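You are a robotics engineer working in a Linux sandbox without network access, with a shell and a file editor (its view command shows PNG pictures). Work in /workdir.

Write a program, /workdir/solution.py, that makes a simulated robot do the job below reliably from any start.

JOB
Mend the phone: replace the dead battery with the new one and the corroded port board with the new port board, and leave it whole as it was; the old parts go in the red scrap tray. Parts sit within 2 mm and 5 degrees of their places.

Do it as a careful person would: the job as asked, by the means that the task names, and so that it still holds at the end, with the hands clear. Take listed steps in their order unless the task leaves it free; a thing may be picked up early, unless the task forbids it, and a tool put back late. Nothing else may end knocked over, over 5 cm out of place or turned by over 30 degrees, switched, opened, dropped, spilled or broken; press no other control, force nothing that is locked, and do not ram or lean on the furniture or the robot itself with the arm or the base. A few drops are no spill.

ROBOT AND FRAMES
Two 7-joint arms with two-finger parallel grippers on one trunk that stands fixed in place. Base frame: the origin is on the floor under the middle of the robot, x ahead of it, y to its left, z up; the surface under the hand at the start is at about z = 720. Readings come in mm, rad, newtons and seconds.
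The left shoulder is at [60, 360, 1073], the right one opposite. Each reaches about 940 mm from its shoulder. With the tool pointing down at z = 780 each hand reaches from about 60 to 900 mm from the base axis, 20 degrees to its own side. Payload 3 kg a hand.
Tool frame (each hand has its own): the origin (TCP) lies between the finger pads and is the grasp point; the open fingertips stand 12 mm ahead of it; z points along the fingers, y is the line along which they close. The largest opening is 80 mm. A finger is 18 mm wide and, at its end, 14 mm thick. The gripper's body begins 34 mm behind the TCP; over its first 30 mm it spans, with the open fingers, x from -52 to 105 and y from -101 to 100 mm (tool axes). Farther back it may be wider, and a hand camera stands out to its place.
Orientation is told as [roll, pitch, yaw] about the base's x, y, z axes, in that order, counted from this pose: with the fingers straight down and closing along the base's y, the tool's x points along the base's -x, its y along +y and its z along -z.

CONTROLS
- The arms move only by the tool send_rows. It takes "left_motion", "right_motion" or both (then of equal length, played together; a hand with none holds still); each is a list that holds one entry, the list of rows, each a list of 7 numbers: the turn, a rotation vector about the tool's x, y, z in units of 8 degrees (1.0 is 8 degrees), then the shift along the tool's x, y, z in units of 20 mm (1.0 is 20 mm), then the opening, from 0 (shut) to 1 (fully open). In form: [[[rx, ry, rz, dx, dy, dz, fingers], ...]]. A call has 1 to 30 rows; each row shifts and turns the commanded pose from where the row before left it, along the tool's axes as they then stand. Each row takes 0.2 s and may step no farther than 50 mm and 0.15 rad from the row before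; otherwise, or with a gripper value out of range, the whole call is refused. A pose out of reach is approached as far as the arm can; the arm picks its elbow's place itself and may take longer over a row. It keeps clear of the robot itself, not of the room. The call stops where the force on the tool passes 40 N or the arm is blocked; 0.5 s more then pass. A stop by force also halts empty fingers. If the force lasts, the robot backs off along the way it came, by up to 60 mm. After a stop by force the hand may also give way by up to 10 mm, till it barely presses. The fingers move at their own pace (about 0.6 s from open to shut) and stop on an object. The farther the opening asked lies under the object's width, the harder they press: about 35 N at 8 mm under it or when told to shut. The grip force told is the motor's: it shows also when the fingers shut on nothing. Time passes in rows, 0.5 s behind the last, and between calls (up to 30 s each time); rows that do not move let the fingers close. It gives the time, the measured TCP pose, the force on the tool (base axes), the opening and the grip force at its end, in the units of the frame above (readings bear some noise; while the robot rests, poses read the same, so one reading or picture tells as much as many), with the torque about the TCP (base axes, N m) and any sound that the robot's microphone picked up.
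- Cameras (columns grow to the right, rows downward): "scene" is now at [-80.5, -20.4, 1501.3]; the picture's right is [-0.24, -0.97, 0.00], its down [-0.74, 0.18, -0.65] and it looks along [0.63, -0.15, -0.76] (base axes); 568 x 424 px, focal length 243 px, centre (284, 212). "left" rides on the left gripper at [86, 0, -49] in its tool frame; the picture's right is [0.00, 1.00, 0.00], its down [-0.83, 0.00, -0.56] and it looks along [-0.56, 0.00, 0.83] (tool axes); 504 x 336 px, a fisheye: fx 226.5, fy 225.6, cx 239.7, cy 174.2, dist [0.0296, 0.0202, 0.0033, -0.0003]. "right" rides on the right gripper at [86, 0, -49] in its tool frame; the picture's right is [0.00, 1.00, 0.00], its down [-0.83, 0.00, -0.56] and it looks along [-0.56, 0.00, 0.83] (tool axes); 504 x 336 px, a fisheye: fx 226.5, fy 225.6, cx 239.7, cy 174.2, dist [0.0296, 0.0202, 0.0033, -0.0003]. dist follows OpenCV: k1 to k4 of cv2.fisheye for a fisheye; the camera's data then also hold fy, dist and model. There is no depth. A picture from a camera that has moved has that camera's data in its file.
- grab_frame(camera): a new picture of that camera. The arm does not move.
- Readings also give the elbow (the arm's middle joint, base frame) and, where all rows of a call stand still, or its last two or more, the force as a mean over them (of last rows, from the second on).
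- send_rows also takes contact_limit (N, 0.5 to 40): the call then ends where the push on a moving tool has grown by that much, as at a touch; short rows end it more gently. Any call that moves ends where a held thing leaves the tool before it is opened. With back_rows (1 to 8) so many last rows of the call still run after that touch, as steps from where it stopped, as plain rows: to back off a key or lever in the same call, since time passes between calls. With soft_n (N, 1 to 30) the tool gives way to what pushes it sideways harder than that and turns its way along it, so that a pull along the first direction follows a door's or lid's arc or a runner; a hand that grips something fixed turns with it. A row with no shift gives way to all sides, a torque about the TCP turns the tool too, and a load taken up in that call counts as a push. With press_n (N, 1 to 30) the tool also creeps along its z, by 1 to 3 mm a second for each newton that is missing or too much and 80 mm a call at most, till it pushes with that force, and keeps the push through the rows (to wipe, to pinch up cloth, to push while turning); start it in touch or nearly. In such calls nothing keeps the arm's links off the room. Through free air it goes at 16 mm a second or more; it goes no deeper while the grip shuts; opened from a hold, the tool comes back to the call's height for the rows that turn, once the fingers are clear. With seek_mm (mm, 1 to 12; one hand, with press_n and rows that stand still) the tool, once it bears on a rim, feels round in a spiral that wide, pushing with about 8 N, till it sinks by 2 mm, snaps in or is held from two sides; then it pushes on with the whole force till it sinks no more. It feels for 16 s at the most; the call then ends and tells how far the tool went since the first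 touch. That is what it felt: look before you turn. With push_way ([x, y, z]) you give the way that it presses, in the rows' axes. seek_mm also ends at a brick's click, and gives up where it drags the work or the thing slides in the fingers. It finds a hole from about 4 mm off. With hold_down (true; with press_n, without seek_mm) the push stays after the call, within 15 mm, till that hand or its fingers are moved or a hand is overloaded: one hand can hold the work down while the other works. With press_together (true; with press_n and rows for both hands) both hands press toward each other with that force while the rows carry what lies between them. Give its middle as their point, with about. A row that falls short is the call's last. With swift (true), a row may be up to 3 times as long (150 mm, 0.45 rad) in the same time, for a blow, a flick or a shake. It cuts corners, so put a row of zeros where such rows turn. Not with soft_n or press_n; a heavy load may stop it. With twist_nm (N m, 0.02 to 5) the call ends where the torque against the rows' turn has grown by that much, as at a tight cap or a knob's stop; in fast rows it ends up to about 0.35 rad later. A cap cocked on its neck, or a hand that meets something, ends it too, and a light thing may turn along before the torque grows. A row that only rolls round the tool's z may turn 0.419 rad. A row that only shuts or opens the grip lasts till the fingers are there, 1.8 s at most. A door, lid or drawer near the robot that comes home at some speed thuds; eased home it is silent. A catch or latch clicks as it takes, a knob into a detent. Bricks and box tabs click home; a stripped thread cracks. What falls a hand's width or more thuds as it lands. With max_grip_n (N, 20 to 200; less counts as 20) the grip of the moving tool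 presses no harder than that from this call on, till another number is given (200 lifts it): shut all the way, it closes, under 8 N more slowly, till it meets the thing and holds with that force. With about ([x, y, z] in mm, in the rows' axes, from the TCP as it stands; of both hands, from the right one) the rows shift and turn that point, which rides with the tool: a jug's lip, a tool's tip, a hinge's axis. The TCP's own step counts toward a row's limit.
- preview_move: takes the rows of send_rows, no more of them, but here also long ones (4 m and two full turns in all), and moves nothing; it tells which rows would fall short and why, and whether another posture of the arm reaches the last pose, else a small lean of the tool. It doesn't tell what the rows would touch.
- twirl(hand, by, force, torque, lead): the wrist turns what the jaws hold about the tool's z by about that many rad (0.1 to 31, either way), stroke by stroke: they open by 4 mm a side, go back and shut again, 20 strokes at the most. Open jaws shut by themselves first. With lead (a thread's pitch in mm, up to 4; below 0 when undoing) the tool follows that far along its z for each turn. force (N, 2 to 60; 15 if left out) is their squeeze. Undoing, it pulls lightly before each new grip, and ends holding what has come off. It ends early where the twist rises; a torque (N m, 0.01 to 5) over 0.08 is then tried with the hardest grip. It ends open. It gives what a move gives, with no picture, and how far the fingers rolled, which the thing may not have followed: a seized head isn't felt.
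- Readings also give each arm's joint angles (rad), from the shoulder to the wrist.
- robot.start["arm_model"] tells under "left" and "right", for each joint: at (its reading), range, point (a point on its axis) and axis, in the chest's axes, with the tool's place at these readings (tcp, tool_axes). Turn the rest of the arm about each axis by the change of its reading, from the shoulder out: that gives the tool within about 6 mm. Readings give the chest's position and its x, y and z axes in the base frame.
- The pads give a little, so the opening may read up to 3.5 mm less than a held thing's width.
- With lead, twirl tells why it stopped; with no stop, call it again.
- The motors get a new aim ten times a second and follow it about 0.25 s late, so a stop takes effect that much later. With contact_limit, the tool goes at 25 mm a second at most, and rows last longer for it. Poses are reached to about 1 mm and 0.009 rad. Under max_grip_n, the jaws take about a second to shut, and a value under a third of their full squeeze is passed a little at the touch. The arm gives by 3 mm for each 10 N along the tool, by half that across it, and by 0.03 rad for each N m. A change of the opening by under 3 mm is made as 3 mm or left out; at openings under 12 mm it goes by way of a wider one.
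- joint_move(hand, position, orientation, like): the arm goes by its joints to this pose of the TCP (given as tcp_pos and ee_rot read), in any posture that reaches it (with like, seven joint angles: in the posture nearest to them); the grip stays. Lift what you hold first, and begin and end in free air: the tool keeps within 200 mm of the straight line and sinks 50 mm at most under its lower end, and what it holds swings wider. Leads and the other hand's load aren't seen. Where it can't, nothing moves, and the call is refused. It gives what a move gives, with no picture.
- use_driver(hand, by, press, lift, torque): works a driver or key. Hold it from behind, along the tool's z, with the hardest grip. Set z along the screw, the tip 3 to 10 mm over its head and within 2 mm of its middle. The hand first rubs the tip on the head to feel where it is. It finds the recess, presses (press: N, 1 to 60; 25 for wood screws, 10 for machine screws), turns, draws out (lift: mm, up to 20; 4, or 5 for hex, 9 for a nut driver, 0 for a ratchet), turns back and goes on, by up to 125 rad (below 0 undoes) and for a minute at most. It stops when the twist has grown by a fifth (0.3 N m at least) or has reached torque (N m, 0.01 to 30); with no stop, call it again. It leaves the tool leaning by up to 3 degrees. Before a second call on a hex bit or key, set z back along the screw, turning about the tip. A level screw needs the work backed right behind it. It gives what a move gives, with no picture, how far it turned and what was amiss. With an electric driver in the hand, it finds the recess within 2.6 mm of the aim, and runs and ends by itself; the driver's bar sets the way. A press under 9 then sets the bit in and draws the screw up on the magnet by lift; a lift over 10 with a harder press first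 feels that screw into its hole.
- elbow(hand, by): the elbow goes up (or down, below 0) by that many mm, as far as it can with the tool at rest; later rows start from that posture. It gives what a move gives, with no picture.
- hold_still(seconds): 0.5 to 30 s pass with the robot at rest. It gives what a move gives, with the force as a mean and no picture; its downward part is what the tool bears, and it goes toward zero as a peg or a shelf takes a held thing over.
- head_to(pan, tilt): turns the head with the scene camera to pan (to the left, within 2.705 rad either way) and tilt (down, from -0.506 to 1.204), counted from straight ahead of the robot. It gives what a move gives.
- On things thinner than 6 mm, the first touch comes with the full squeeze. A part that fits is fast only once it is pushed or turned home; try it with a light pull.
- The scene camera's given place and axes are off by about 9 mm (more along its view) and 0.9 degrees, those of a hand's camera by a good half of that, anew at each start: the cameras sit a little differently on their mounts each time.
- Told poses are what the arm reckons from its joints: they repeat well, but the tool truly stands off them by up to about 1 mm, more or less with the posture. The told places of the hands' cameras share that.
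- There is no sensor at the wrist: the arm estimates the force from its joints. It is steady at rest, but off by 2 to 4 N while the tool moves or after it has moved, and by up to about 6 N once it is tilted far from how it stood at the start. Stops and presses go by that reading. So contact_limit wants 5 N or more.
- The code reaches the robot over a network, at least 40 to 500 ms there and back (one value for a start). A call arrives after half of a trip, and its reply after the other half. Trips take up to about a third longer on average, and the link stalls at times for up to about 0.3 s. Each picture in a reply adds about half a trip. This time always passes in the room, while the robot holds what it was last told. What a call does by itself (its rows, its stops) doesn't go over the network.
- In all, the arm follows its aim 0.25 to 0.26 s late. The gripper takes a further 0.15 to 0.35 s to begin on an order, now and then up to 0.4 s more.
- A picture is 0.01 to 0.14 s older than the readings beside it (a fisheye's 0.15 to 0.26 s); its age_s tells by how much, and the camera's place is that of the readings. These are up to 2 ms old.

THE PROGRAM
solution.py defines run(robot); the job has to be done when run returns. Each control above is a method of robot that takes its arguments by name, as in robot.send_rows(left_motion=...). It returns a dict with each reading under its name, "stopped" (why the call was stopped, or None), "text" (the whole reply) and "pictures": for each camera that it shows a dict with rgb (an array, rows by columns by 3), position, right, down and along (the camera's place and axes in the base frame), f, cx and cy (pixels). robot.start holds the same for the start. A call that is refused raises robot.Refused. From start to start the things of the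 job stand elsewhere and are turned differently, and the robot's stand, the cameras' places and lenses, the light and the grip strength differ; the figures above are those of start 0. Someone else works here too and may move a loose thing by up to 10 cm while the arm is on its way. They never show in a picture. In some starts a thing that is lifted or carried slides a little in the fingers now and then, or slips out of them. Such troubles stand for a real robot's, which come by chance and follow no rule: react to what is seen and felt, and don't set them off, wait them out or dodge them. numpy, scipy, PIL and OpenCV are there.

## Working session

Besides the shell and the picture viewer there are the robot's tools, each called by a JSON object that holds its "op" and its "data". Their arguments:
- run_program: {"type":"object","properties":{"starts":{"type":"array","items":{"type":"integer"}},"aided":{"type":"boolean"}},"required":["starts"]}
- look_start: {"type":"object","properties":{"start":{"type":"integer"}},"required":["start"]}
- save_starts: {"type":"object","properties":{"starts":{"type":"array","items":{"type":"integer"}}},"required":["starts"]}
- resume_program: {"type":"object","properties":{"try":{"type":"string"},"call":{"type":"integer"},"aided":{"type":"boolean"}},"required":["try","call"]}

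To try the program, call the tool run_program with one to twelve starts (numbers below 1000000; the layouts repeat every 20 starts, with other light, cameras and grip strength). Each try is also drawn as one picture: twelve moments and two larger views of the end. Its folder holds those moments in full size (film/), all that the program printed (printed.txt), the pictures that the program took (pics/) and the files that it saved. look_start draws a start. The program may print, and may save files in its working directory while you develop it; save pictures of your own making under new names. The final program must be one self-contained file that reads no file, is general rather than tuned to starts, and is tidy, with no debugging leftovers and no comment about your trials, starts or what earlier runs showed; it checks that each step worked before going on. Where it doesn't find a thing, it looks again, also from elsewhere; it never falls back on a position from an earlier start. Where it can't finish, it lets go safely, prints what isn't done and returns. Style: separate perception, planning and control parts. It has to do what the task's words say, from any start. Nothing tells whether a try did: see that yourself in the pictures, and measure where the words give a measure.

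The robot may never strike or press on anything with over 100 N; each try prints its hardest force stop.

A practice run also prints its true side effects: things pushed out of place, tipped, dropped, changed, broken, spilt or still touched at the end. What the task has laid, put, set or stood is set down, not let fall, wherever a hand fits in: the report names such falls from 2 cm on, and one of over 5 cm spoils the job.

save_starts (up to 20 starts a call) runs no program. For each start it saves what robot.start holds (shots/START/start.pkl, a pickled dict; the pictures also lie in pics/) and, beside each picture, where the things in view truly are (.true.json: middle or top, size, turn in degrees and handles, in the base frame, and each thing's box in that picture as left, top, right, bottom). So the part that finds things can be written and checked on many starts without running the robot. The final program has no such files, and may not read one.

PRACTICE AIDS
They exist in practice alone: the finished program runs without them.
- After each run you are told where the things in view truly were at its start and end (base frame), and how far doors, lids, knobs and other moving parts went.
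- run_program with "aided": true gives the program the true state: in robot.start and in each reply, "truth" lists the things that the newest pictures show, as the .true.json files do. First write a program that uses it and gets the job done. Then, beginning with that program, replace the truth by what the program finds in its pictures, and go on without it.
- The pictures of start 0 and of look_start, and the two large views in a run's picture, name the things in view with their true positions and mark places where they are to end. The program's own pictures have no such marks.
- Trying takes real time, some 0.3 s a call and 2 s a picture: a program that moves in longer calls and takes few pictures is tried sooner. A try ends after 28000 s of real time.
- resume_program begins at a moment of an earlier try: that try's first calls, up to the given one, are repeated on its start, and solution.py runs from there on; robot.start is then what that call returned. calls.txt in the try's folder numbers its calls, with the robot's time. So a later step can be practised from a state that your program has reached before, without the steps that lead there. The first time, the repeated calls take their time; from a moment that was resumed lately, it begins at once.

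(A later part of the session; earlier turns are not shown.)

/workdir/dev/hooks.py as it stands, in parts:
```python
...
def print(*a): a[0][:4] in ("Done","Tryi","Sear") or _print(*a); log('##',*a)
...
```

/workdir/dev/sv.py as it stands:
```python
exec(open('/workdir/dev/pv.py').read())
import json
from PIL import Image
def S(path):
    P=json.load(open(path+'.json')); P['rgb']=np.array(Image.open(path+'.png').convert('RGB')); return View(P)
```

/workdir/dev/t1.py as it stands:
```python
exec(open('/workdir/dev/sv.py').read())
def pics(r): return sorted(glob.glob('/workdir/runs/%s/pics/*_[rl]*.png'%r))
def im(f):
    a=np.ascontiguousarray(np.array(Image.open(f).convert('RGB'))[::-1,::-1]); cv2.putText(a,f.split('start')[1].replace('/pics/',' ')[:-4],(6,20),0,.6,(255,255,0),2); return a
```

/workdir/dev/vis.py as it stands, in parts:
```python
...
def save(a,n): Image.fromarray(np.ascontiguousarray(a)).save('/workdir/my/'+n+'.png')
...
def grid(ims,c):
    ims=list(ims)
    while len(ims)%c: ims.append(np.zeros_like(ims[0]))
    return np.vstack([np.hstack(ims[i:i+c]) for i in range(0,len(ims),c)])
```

View /workdir/my/a.png

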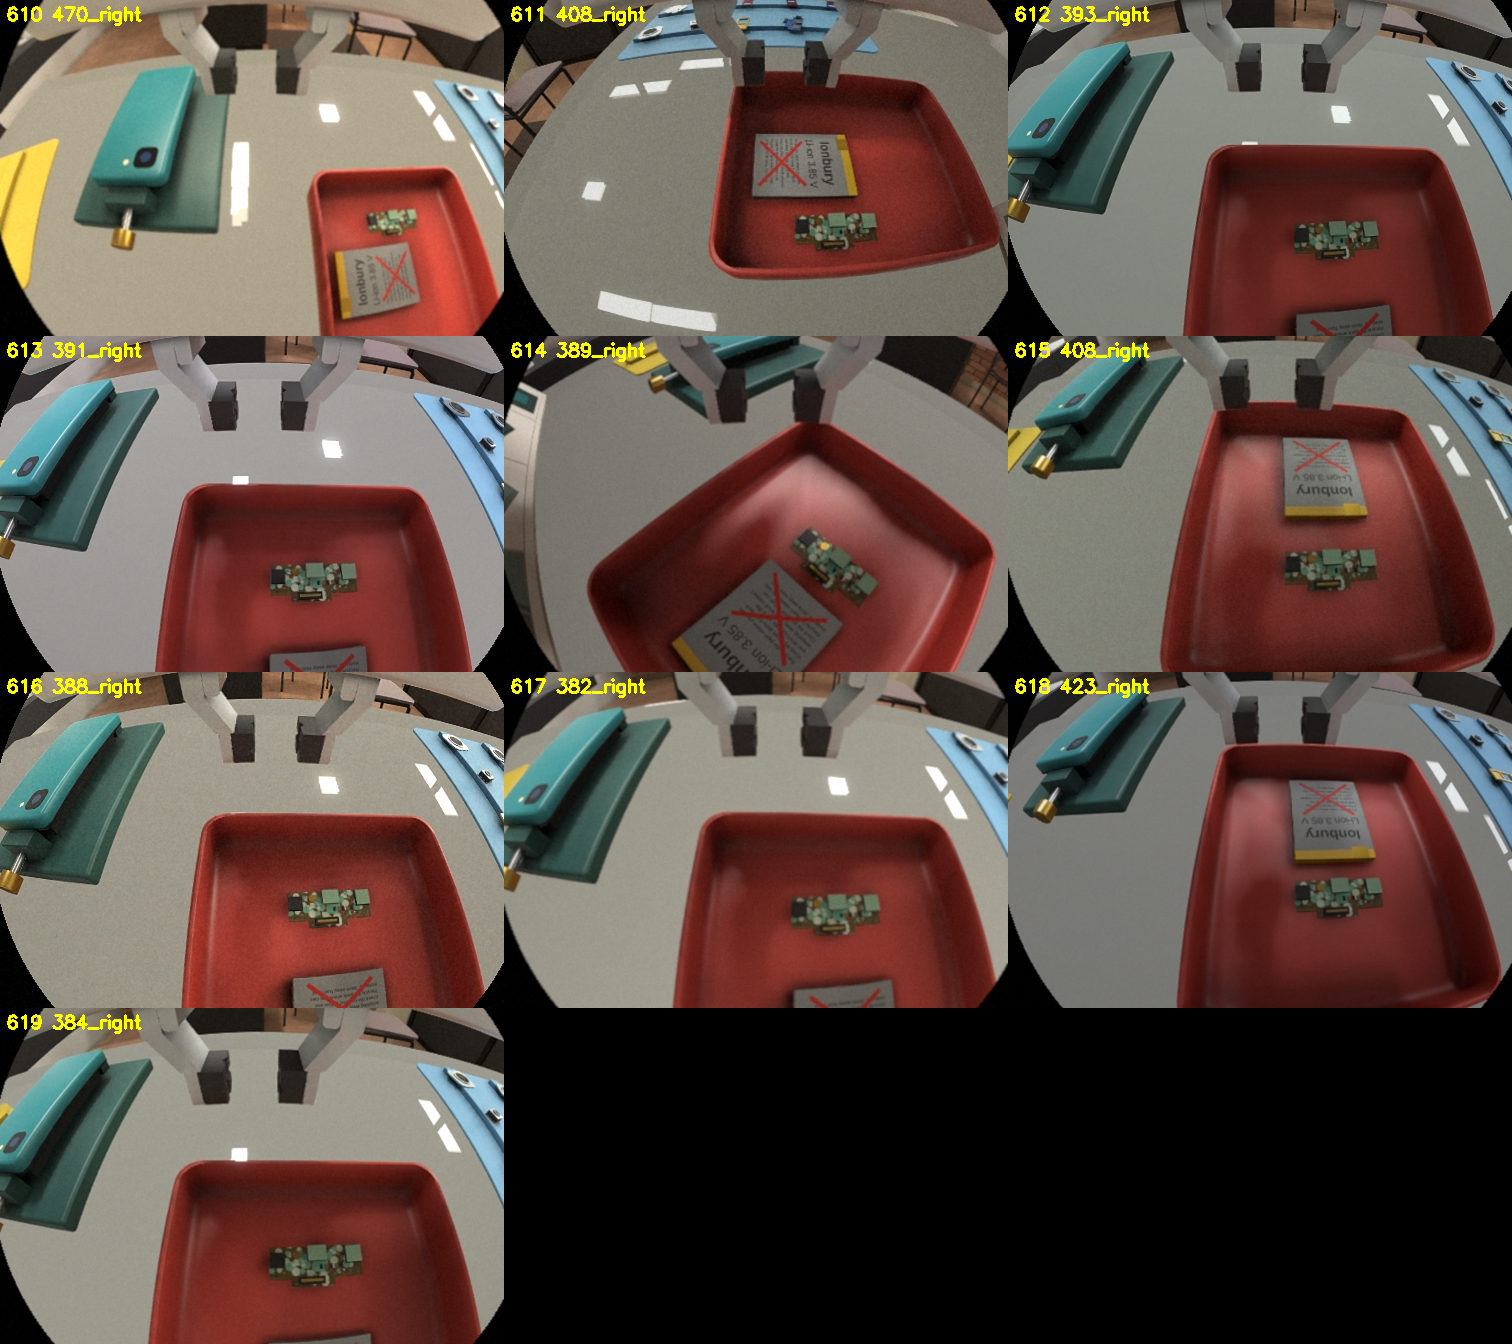

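```bash
cd /workdir/dev; cat > /tmp/e2.py <<'E'
exec(open('/workdir/dev/t1.py').read())
save(grid([im(pics('042_start%d'%s)[-12]) for s in range(611,620)],3),'a')
print([f[-13:-10] for f in pics('042_start610')][-32:])
E
python3 - < /tmp/e2.py && echo ok; cat ../runs/042_start610/printed.txt
```

```text
['350', '360', '366', '369', '384', '387', '390', '393', '397', '400', '403', '406', '409', '412', '416', '419', '422', '425', '428', '432', '435', '438', '441', '444', '447', '451', '454', '458', '461', '464', '467', '470']
ok
Done: take off the back cover.
Done: take out the coil plate.
Done: take out the loudspeaker.
Searching for the dead battery.
Done: put the dead battery in the scrap tray.
Done: put the corroded port board in the scrap tray.
Done: fit the new port board.
Trying again: the new battery is not held; the fingers are 34 mm apart.
Done: fit the new battery.
Done: refit the loudspeaker.
Done: refit the coil plate.
Done: refit the back cover.
Searching for the dead battery.
Done: see that the dead battery is still in the tray.
Done: see that the corroded port board is still in the tray.
```

View /workdir/my/a.png

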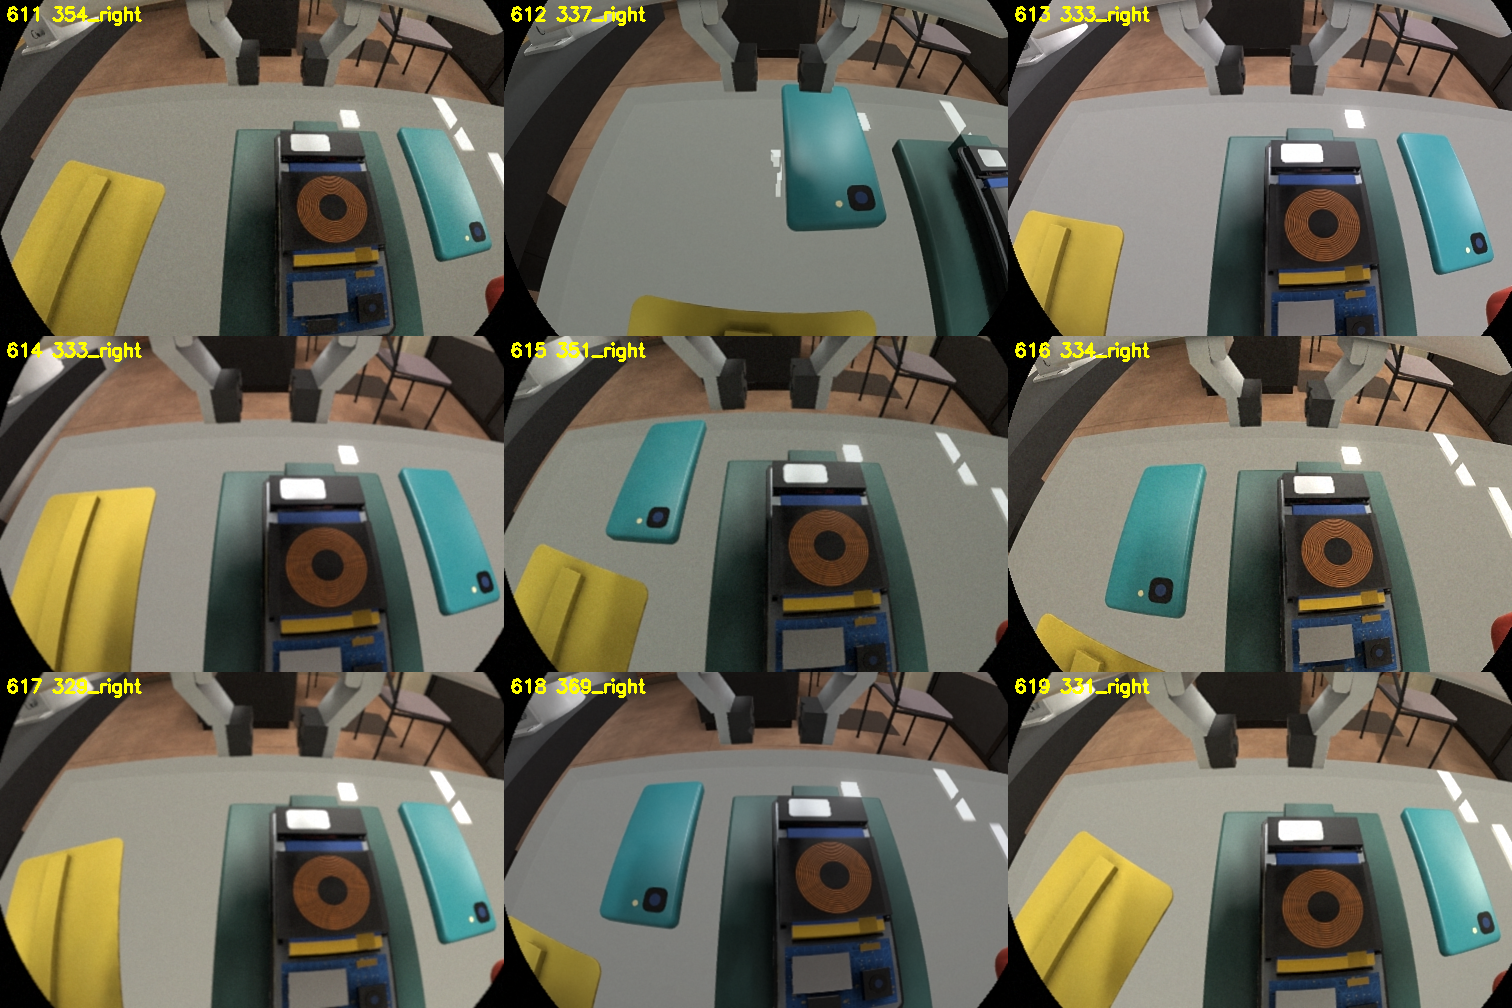

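```bash
cd /workdir/dev; cat > /tmp/e2.py <<'E'
exec(open('/workdir/dev/t1.py').read())
p=pics('042_start610'); q=pics('042_start612')
save(grid([im(f) for f in [q[-14],q[-13],p[-35],p[-34],p[-26],p[-25],p[-24],p[-23],p[-22],p[-8],p[-6],p[-4]]],3),'a')
E
python3 - < /tmp/e2.py && echo ok
```

```text
ok
```

View /workdir/my/a.png

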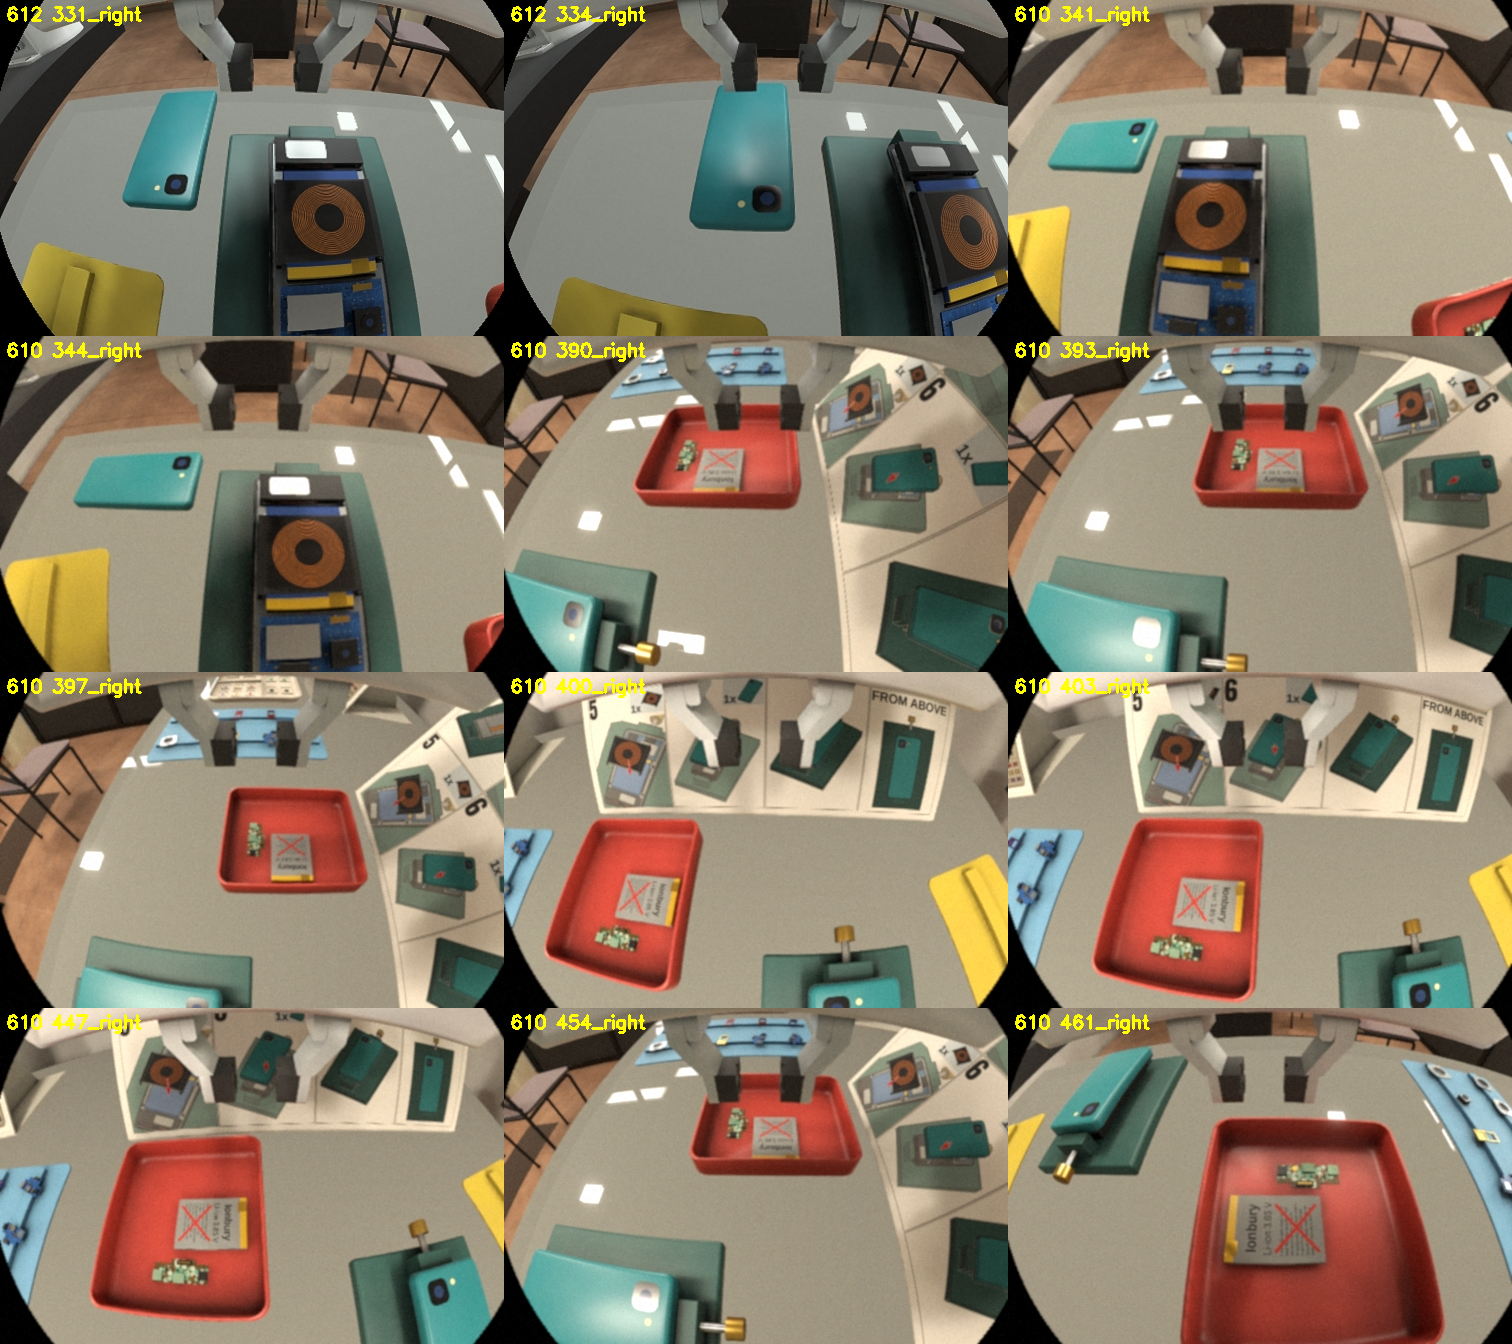

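```bash
cd /workdir; wc -l src/*; cat src/d_*.py
```

```text
  148 src/a_geometry.py
  244 src/b_models.py
  435 src/c_percept.py
  395 src/d_plan.py
  171 src/e_control.py
  363 src/f_job.py
 1756 total
# ======================================================================================
# Planning
# ======================================================================================

WIDEST, FINGERTIP = 80.0, 12.0
FINGER_SECTIONS = [(18, 14, -3, FINGERTIP), (22, 27, -34, -3)]
PALM = [box(92, 204, -130, -34, x=-6), box(80, 60, -90, -34, x=70)]     # with the camera
CARRY_HEIGHTS = TABLE + np.array([50, 58, 60, 62, 66, 72, 85, 120, 180, 260, 340])
LOOK_HEIGHT = TABLE + 62        # the least one of the tool; the fingertips just clear the phone
FINGERS_DOWN = np.diag([-1.0, 1, -1, 1])
# The tool with its fingertips at the origin, closing along x, its camera toward y.
ACROSS = np.array([[0, 1, 0, 0], [1, 0, 0, 0], [0, 0, -1, FINGERTIP], [0, 0, 0, 1]])
TABLETOP = box(4000, 4000, 0, TABLE - 1)
QUARTERS = (0, 2, 1, 3)         # quarter turns, the lengthwise ones first
HEADINGS = np.radians(range(0, 360, 15))
LEANS = (0, 0.3, -0.3, 0.43, -0.43, 0.55, -0.55)
WIDE_VIEW = 240.0               # the extent of table that a searching look takes in
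OVERLAP = 4.0                   # in the air, the fingers reach this much farther round a part
PULLS = (0, 35, 70, 105)        # toward the shoulder, to look at what is nearly out of reach


def finger_solids(opening, shut=None):
    """The fingers in the tool's frame, with the room that they sweep to the width shut."""
    inner = (opening if shut is None else shut) / 2
    solids = []
    for side, (width, thickness, back, front) in product((1, -1), FINGER_SECTIONS):
        outer = opening / 2 + thickness
        solids.append(box(width, outer - inner, back, front, y=side * (inner + outer) / 2))
    return solids


def hand_solids(opening, shut=None):
    return PALM + finger_solids(opening, shut)


def leant(lean):
    """ACROSS, tipped about the line of closing so that it stands on the fingertips' edge."""
    return motion((0, 0, 9 * abs(lean)), (lean, 0, 0)) @ ACROSS


class Reach:
    """What one arm can reach, reckoned from its lengths and the range of its last joint."""

    def __init__(self, start, side):
        model = start["arm_model"][side]
        points, axes = np.array(model["point"]), np.array(model["axis"])
        hand = model["tcp"] - points[4]
        self.shoulder = start["chest position"] + points[0] @ np.array(start["chest axes"])
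        self.upper_arm, self.forearm = np.linalg.norm(points[[3, 4]] - points[[0, 3]], axis=1)
        self.behind, self.beside = abs(hand @ axes[-1]), np.linalg.norm(np.cross(hand, axes[-1]))
        self.sense = -np.sign(axes[-1] @ model["tool_axes"][2])
        self.limits = model["range"][-1]
        self.middle = 0.0       # yaw less bearing at which the last joint is in mid-range
        inward = -np.sign(self.shoulder[1])
        self.rest = motion(self.shoulder + [330, 0, 40]) @ FINGERS_DOWN
        # Between rest and hover the upper arm passes the vertical, where straight moves make
        # the shoulder spin; that stretch is for joint moves.
        self.hover = pose(250, 200 * inward, -60) @ self.rest
        # The tool holds a part out to the other hand, with its camera turned half up.
        self.offer = (motion(self.hover[:3, 3] * [1, 0, 1], (inward * np.pi / 2, 0, 0))
                      @ FINGERS_DOWN @ pose(z=-FINGERTIP, yaw=inward * np.pi / 4))

    def bearing(self, tool):
        return np.arctan2(*(tool[:2, 3] - self.shoulder[:2])[::-1])

    def note_wrist(self, tool, angle):
        self.middle = (yaw_of(tool) - self.bearing(tool)
                       - self.sense * (angle - np.mean(self.limits)))

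    def twist(self, tool):
        return wrapped(yaw_of(tool) - self.bearing(tool) - self.middle)

    def wrist(self, tool):
        """The wrist's distance from the shoulder, and the angle between that line and the tool."""
        x, y, z = transform(inverse(tool), self.shoulder)
        out, down = np.hypot(x, y) - self.beside, -z - self.behind
        return np.hypot(out, down), np.arctan2(out, down)

    def slack(self, tool):
        """How much farther the arm could stretch."""
        return 0.98 * (self.upper_arm + self.forearm) - self.wrist(tool)[0]

    def covers(self, tool):
        """Whether the arm gets there without folding up or bending its wrist over backward."""
        span, angle = self.wrist(tool)
        if self.slack(tool) < 0 or span < 0.56 * self.forearm:
            return False
        bend = angle - np.arccos((self.forearm ** 2 + span ** 2 - self.upper_arm ** 2)
                                 / (2 * self.forearm * span))
        return bend > -0.05 and abs(self.twist(tool)) < np.ptp(self.limits) / 2 - 0.3

    def leaning(self, frame, angle):
        """The frame tipped about its origin so that its top comes toward the shoulder."""
        bearing = self.bearing(frame)
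        turn = angle * np.array([np.sin(bearing), -np.cos(bearing), 0])
        return motion(frame[:3, 3], turn) @ motion(-frame[:3, 3]) @ frame

    def path(self, start, end, step, eased=False):
        """Poses on the straight way to end, turning the way round that the wrist allows."""
        spin = self.twist(end) - self.twist(start) + self.bearing(end) - self.bearing(start)
        lean = turn_of(inverse(start) @ pose(yaw=-spin) @ end)
        shift = end[:3, 3] - start[:3, 3]
        rows = max(np.linalg.norm(shift) / step, (abs(spin) + np.linalg.norm(lean)) / 0.14)
        shares = np.linspace(0, 1, int(rows * (np.pi / 2 if eased else 1)) + 2)[1:]
        waypoints = []
        for share in (1 - np.cos(np.pi * shares)) / 2 if eased else shares:
            waypoints.append(pose(yaw=share * spin) @ start @ motion(turn=share * lean))
            waypoints[-1][:3, 3] = start[:3, 3] + share * shift
        return waypoints


def fits(reach, tool, solids, obstacles):
    return reach.covers(tool) and not collide(placed(solids, tool), obstacles)


def route(reach, start, end, solids, obstacles):
    """The corners of the lowest clear way up from start and over to above end."""
    solids = [solid.grown(3) for solid in solids]
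    for height in CARRY_HEIGHTS:
        corners = [at_height(tool, max(tool[2, 3], height)) for tool in (start, end)]
        if not any(collide(placed(solids, tool), obstacles) for tool in reach.path(*corners, 10)):
            break
    return corners


def stance(place, extent):
    """A tool pose whose camera looks steeply down on a thing of this extent along its y."""
    camera_height = max(106, 0.8 * extent + 20)
    tool = levelled(place) @ pose(y=0.42 * extent - 70, z=camera_height - 61) @ ACROSS
    return at_height(tool, max(tool[2, 3], LOOK_HEIGHT))


def in_sight(tool, points):
    """Whether points lie well inside the picture of the hand's camera."""
    rays = unit(transform(inverse(tool @ NOMINAL_MOUNT), points))
    return np.all((rays[:, 2] > np.cos(FISHEYE_RIM)) & (np.abs(rays[:, 1]) < 0.62))


def footprint(size):
    """Points spread over the underside of a thing."""
    return np.array(list(product(*[np.linspace(-0.5, 0.5, 7)] * 2, [0]))) * size


def stereo_stances(reach, place, size, obstacles):
    """Pairs of tool poses, side by side, from which to look at a place; the best first."""
    solids = [solid.grown(5) for solid in PALM]
    inward, outline = unit(reach.shoulder[:2] - place[:2, 3]), transform(place, footprint(size))
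    options = product(PULLS, np.radians([0, 45, -45, 90, -90, 135, -135, 180]))
    for pull, turn in sorted(options, key=lambda option: option[0] + 70 * abs(option[1])):
        extent = np.abs([np.sin(turn), np.cos(turn)]) @ size[:2]
        middle = pose(*pull * inward, pull / 2) @ stance(levelled(place) @ pose(yaw=turn), extent)
        pair = [middle @ pose(y=side) for side in (-28, 28)]
        if all(fits(reach, tool, solids, obstacles) and in_sight(tool, outline) for tool in pair):
            yield pair


def circling_stances(reach, place, extent, obstacles):
    """Tool poses from which to look at a place from all sides.

    They stand by turns left and right of it: views that all turn about one axis could not
    tell a turn of the camera on the hand from a turn of the thing.
    """
    solids = [solid.grown(20) for solid in hand_solids(WIDEST)]
    inward = unit(reach.shoulder[:2] - place[:2, 3])
    for sixth in (0, 1, 2, -1, -2, 3):
        tool = stance(levelled(place) @ pose(yaw=sixth * np.pi / 3), extent)
        options = [pose(*pull * inward) @ tool @ pose(y=35 * (-1) ** sixth) for pull in PULLS]
        yield from islice((tool for tool in options if fits(reach, tool, solids, obstacles)), 1)


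def plan_probe(bench):
    """A pose in which the open fingers stand on the clamp's base, astride the phone."""
    for along in (-30, 0, 30, -60, 60):
        tool = bench.places[PHONE] @ pose(y=along, z=CLAMP_BASE) @ ACROSS
        if not collide(placed(finger_solids(WIDEST), raised(tool, 1)), bench.solids(berth=3)):
            return tool
    raise Failed("the base of the phone's clamp is covered")


@dataclass
class Grip:
    part: Model
    hold: np.ndarray        # the tool's pose in the part's frame
    width: float            # of the part between the fingers
    opening: float          # of the fingers before and after
    lean: float
    shift: float            # from the part's middle, as a share of its length
    plain: bool             # upright and across the part, as its seat wants it
    deeper: float           # how much farther down the fingertips feel for what is under them


def grips(part, play=10):
    """All ways to hold a part, the best first; the open fingers have this much play round it."""
    lowest = 1.8 if part.catch else 0.9
    lifts = np.linspace(lowest, part.height - 1.6, 3)
    shifts = (0, -0.22, 0.22, -0.44, 0.44)
    for lean, quarters, lift, shift in product(LEANS, QUARTERS, lifts, shifts):
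        width, length = np.roll(part.size[:2], quarters)
        if width + play <= WIDEST:
            hold = pose(yaw=quarters * np.pi / 2) @ pose(0, shift * length, lift) @ leant(lean)
            plain = not (lean or quarters % 2) and abs(shift) < 0.3
            yield Grip(part, hold, width, width + play, lean, shift, plain, lift - lowest)


def can_hold(reach, grip, place, obstacles):
    solids = hand_solids(grip.opening, grip.width)
    return fits(reach, place @ grip.hold, solids, [TABLETOP, *obstacles])


class Seat:
    """The goal of a part's own place in the phone."""
    holder = PHONE

    def reached(self, bench, part, within=1.4):
        seat, place = bench.seat(part), bench.places[part]
        return (apart(seat, place) < within and turned(seat, place) < within / 20
                and abs(seat[2, 3] - place[2, 3]) < within + 0.8)

    def spots(self, bench, reach, grip):
        seat = bench.seat(grip.part)
        if grip.plain and can_hold(reach, grip, raised(seat, 4), bench.solids(without=grip.part)):
            yield seat


class Scrap:
    """The goal of lying in the scrap tray."""
    holder = TRAY

    def reached(self, bench, part):
        inside = box(TRAY.width - 2, TRAY.length - 2, 1, TRAY.height).carried(bench.places[TRAY])
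        return inside.holds(transform(bench.places[part], footprint(part.size))).all()

    def spots(self, bench, reach, grip):
        obstacles = bench.solids(without=grip.part, berth=4)
        offsets = sorted(product(range(-48, 49, 8), repeat=2),
                         key=lambda offset: np.hypot(offset[0] / 3, abs(offset[1]) - 30))
        floors, leans = (TRAY_FLOOR, TRAY_FLOOR + DEAD_BATTERY.height), (0, 0.15, 0.3, 0.55)
        for floor, lean, quarters, offset in product(floors, leans, QUARTERS, offsets):
            flat = bench.places[TRAY] @ pose(*offset, floor, quarters * np.pi / 2)
            spot = reach.leaning(flat, lean)
            if not reach.covers(spot @ grip.hold):
                continue
            load = placed(grip.part.solids + placed(hand_solids(grip.opening), grip.hold), spot)
            spot = raised(spot, flat[2, 3] - min(solid.bottom for solid in load))
            if (can_hold(reach, grip, raised(spot, 0.5), obstacles)
                    and not collide(placed(grip.part.solids, raised(flat, 0.5)), obstacles)):
                yield spot


class Aside:
    """The goal of lying on the bare table, within easy reach and with room for the fingers."""
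    holder = None

    def reached(self, bench, part):
        return bench.places[part][2, 3] < TABLE + 2.5

    def spots(self, bench, reach, grip):
        part, phone = grip.part, bench.places[PHONE]
        obstacles = bench.solids(without=part, berth=8)
        room = [box(part.width + 38, part.length + 12, 0, part.height), *placed(PALM, ACROSS)]
        underside, options = footprint(part.size), []
        for x, y, turn in product(*[range(-300, 301, 12)] * 2, (0, np.pi / 2, -np.pi / 2)):
            spot = phone @ pose(x, y, 0, turn)
            points = transform(spot, underside)
            margin, slack = bench.margin(points), reach.slack(spot @ grip.hold)
            if margin > 15 and slack > 8:
                tightness = (4 * max(70 - margin, 0) + 3 * max(STRAY - slack, 0)
                             + 4 * max(STRAY - bench.before_leaflet(points), 0))
                options.append((np.hypot(x, y) + 120 * abs(turn) + tightness, spot))
        for _, spot in sorted(options, key=lambda option: option[0]):
            if (not collide(placed(room, spot), obstacles)
                    and can_hold(reach, grip, spot, obstacles)):
                yield spot


class Handover:
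    """The goal of an upturned part: to be held out to the other hand, which takes its top."""

    def reached(self, bench, part):
        return not part.upturned

    def spots(self, bench, reach, grip):
        if not grip.lean:
            yield reach.offer @ inverse(grip.hold)


SEAT, SCRAP, ASIDE, HANDOVER = Seat(), Scrap(), Aside(), Handover()


def usable_grips(bench, reach, part):
    """The grips with which an arm can take a part from where it lies, the roomiest first."""
    place = bench.places[part]
    if SEAT.reached(bench, part, within=2):
        for grip in grips(part):
            if grip.plain and can_hold(reach, grip, raised(place, 4), bench.solids(without=part)):
                # Round a part without a catch, the fingertips stand on the ribs of its pocket.
                yield grip if part.catch else replace(grip, opening=grip.width + 3, deeper=5)
        return
    for play, berth in (10, 2), (5, 1.5), (4, 0):
        obstacles = bench.solids(without=part, berth=berth)
        yield from (grip for grip in grips(part, play) if can_hold(reach, grip, place, obstacles))


@dataclass
class Transfer:
    reach: Reach
    grip: Grip
    goal: object
    spot: np.ndarray


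def plan_transfer(bench, reaches, part, goal, misses):
    """A part's next move: to its goal or, where no grip serves both ends, aside first.

    misses are the poses of the tool in which the part could not be taken before.
    """
    for stage, reach in product((goal, ASIDE), reaches):
        for grip in islice(usable_grips(bench, reach, part), 60):
            if not any(alike(bench.places[part] @ grip.hold, miss) for miss in misses):
                for spot in stage.spots(bench, reach, grip):
                    return Transfer(reach, grip, stage, spot)
    return None


def plan_handover(bench, giver, taker, held):
    """The grip that takes a held part from its far side, and both tools' poses for that."""
    place = inverse(held.hold) @ motion((0, 0, held.part.height), (0, np.pi, 0))
    hand = [solid.grown(3) for solid in hand_solids(held.opening, held.width)]
    back, options = bench.places[PHONE] @ pose(y=400), []
    for grip in grips(held.part.reverse, play=18):
        facing = place @ grip.hold @ pose(z=OVERLAP)
        if grip.lean or collide(placed(hand_solids(grip.opening, grip.width), facing), hand):
            continue
        # Rolling a hand swings its elbow out, so the arm at the back of the bench does not.
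        if apart(giver.rest, back) < apart(taker.rest, back):
            giving, taking = giver.offer, giver.offer @ facing
        else:
            giving, taking = taker.offer @ inverse(facing), taker.offer
        turn = turned(giving, giver.hover) + turned(taking, taker.hover)
        options.append(((abs(grip.shift), grip.deeper, turn), grip, giving, taking))
    for _, grip, giving, taking in sorted(options, key=lambda option: option[0]):
        if next(ASIDE.spots(bench, taker, grip), None) is not None:
            return grip, giving, taking
    raise Mishap(f"the other hand has no room to take the {held.part.name}")


@dataclass
class Drag:
    reach: Reach
    start: np.ndarray       # the tool, with its shut fingertips on the part
    shift: np.ndarray


def presses(part, place):
    """Poses of the tool with its shut fingertips on a part, the best first."""
    offsets = [(0, 0), (0.3, 0), (-0.3, 0), (0, 0.3), (0, -0.3)]
    for lean, offset, heading in product(LEANS, offsets, HEADINGS):
        point = transform(place, np.multiply([*offset, 1], part.size))
        yield pose(*point, yaw_of(place) + heading) @ leant(lean)


def drags(bench, reach, part, wanted, shoved):
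    """Slides that take a part to where a wanted grip fits, pushing aside the things shoved."""
    place = bench.places[part]
    obstacles, roomy = (bench.solids(without=part, berth=berth, nor=shoved) for berth in (0, 3))
    body = part.solids[0].grown([-4, -4, -1.5]).carried(place)
    lying = at_height(levelled(place), max(TABLE + 1, body.bottom - 0.5))
    # A part that leans on something slides off it.
    in_the_way = [solid for solid in obstacles if not solid.meets(body)]
    hand = hand_solids(0)
    starts = [start for start in presses(part, place)
              if fits(reach, start, hand, [TABLETOP, *bench.solids(without=part)])]
    for length, heading in product((30, 50, 70, 90), HEADINGS):
        shift = pose(length * np.cos(heading), length * np.sin(heading))
        way = [pose(*share * shift[:2, 3]) for share in np.linspace(1, 0, length // 5)]
        spot = shift @ lying
        if (bench.margin(transform(spot, footprint(part.size))) > 15
                and not collide(placed(part.solids, spot), roomy)
                and not collide([body.carried(step) for step in way], in_the_way)
                and any(can_hold(reach, grip, spot, roomy) for grip in wanted)):
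            yield from (Drag(reach, start, shift) for start in starts
                        if all(fits(reach, step @ start, hand, obstacles) for step in way))


def plan_drag(bench, reaches, part):
    """A short slide that frees a hemmed-in part, if need be by shoving other parts along."""
    every = list(grips(part))
    plain = [grip for grip in every if grip.plain]
    choices = (plain, []), (every, []), (plain, bench.neighbours(part))
    for (wanted, shoved), reach in product(choices, reaches):
        for drag in drags(bench, reach, part, wanted, shoved):
            return drag
    raise Failed(f"no hand can get at the {part.name}")
```

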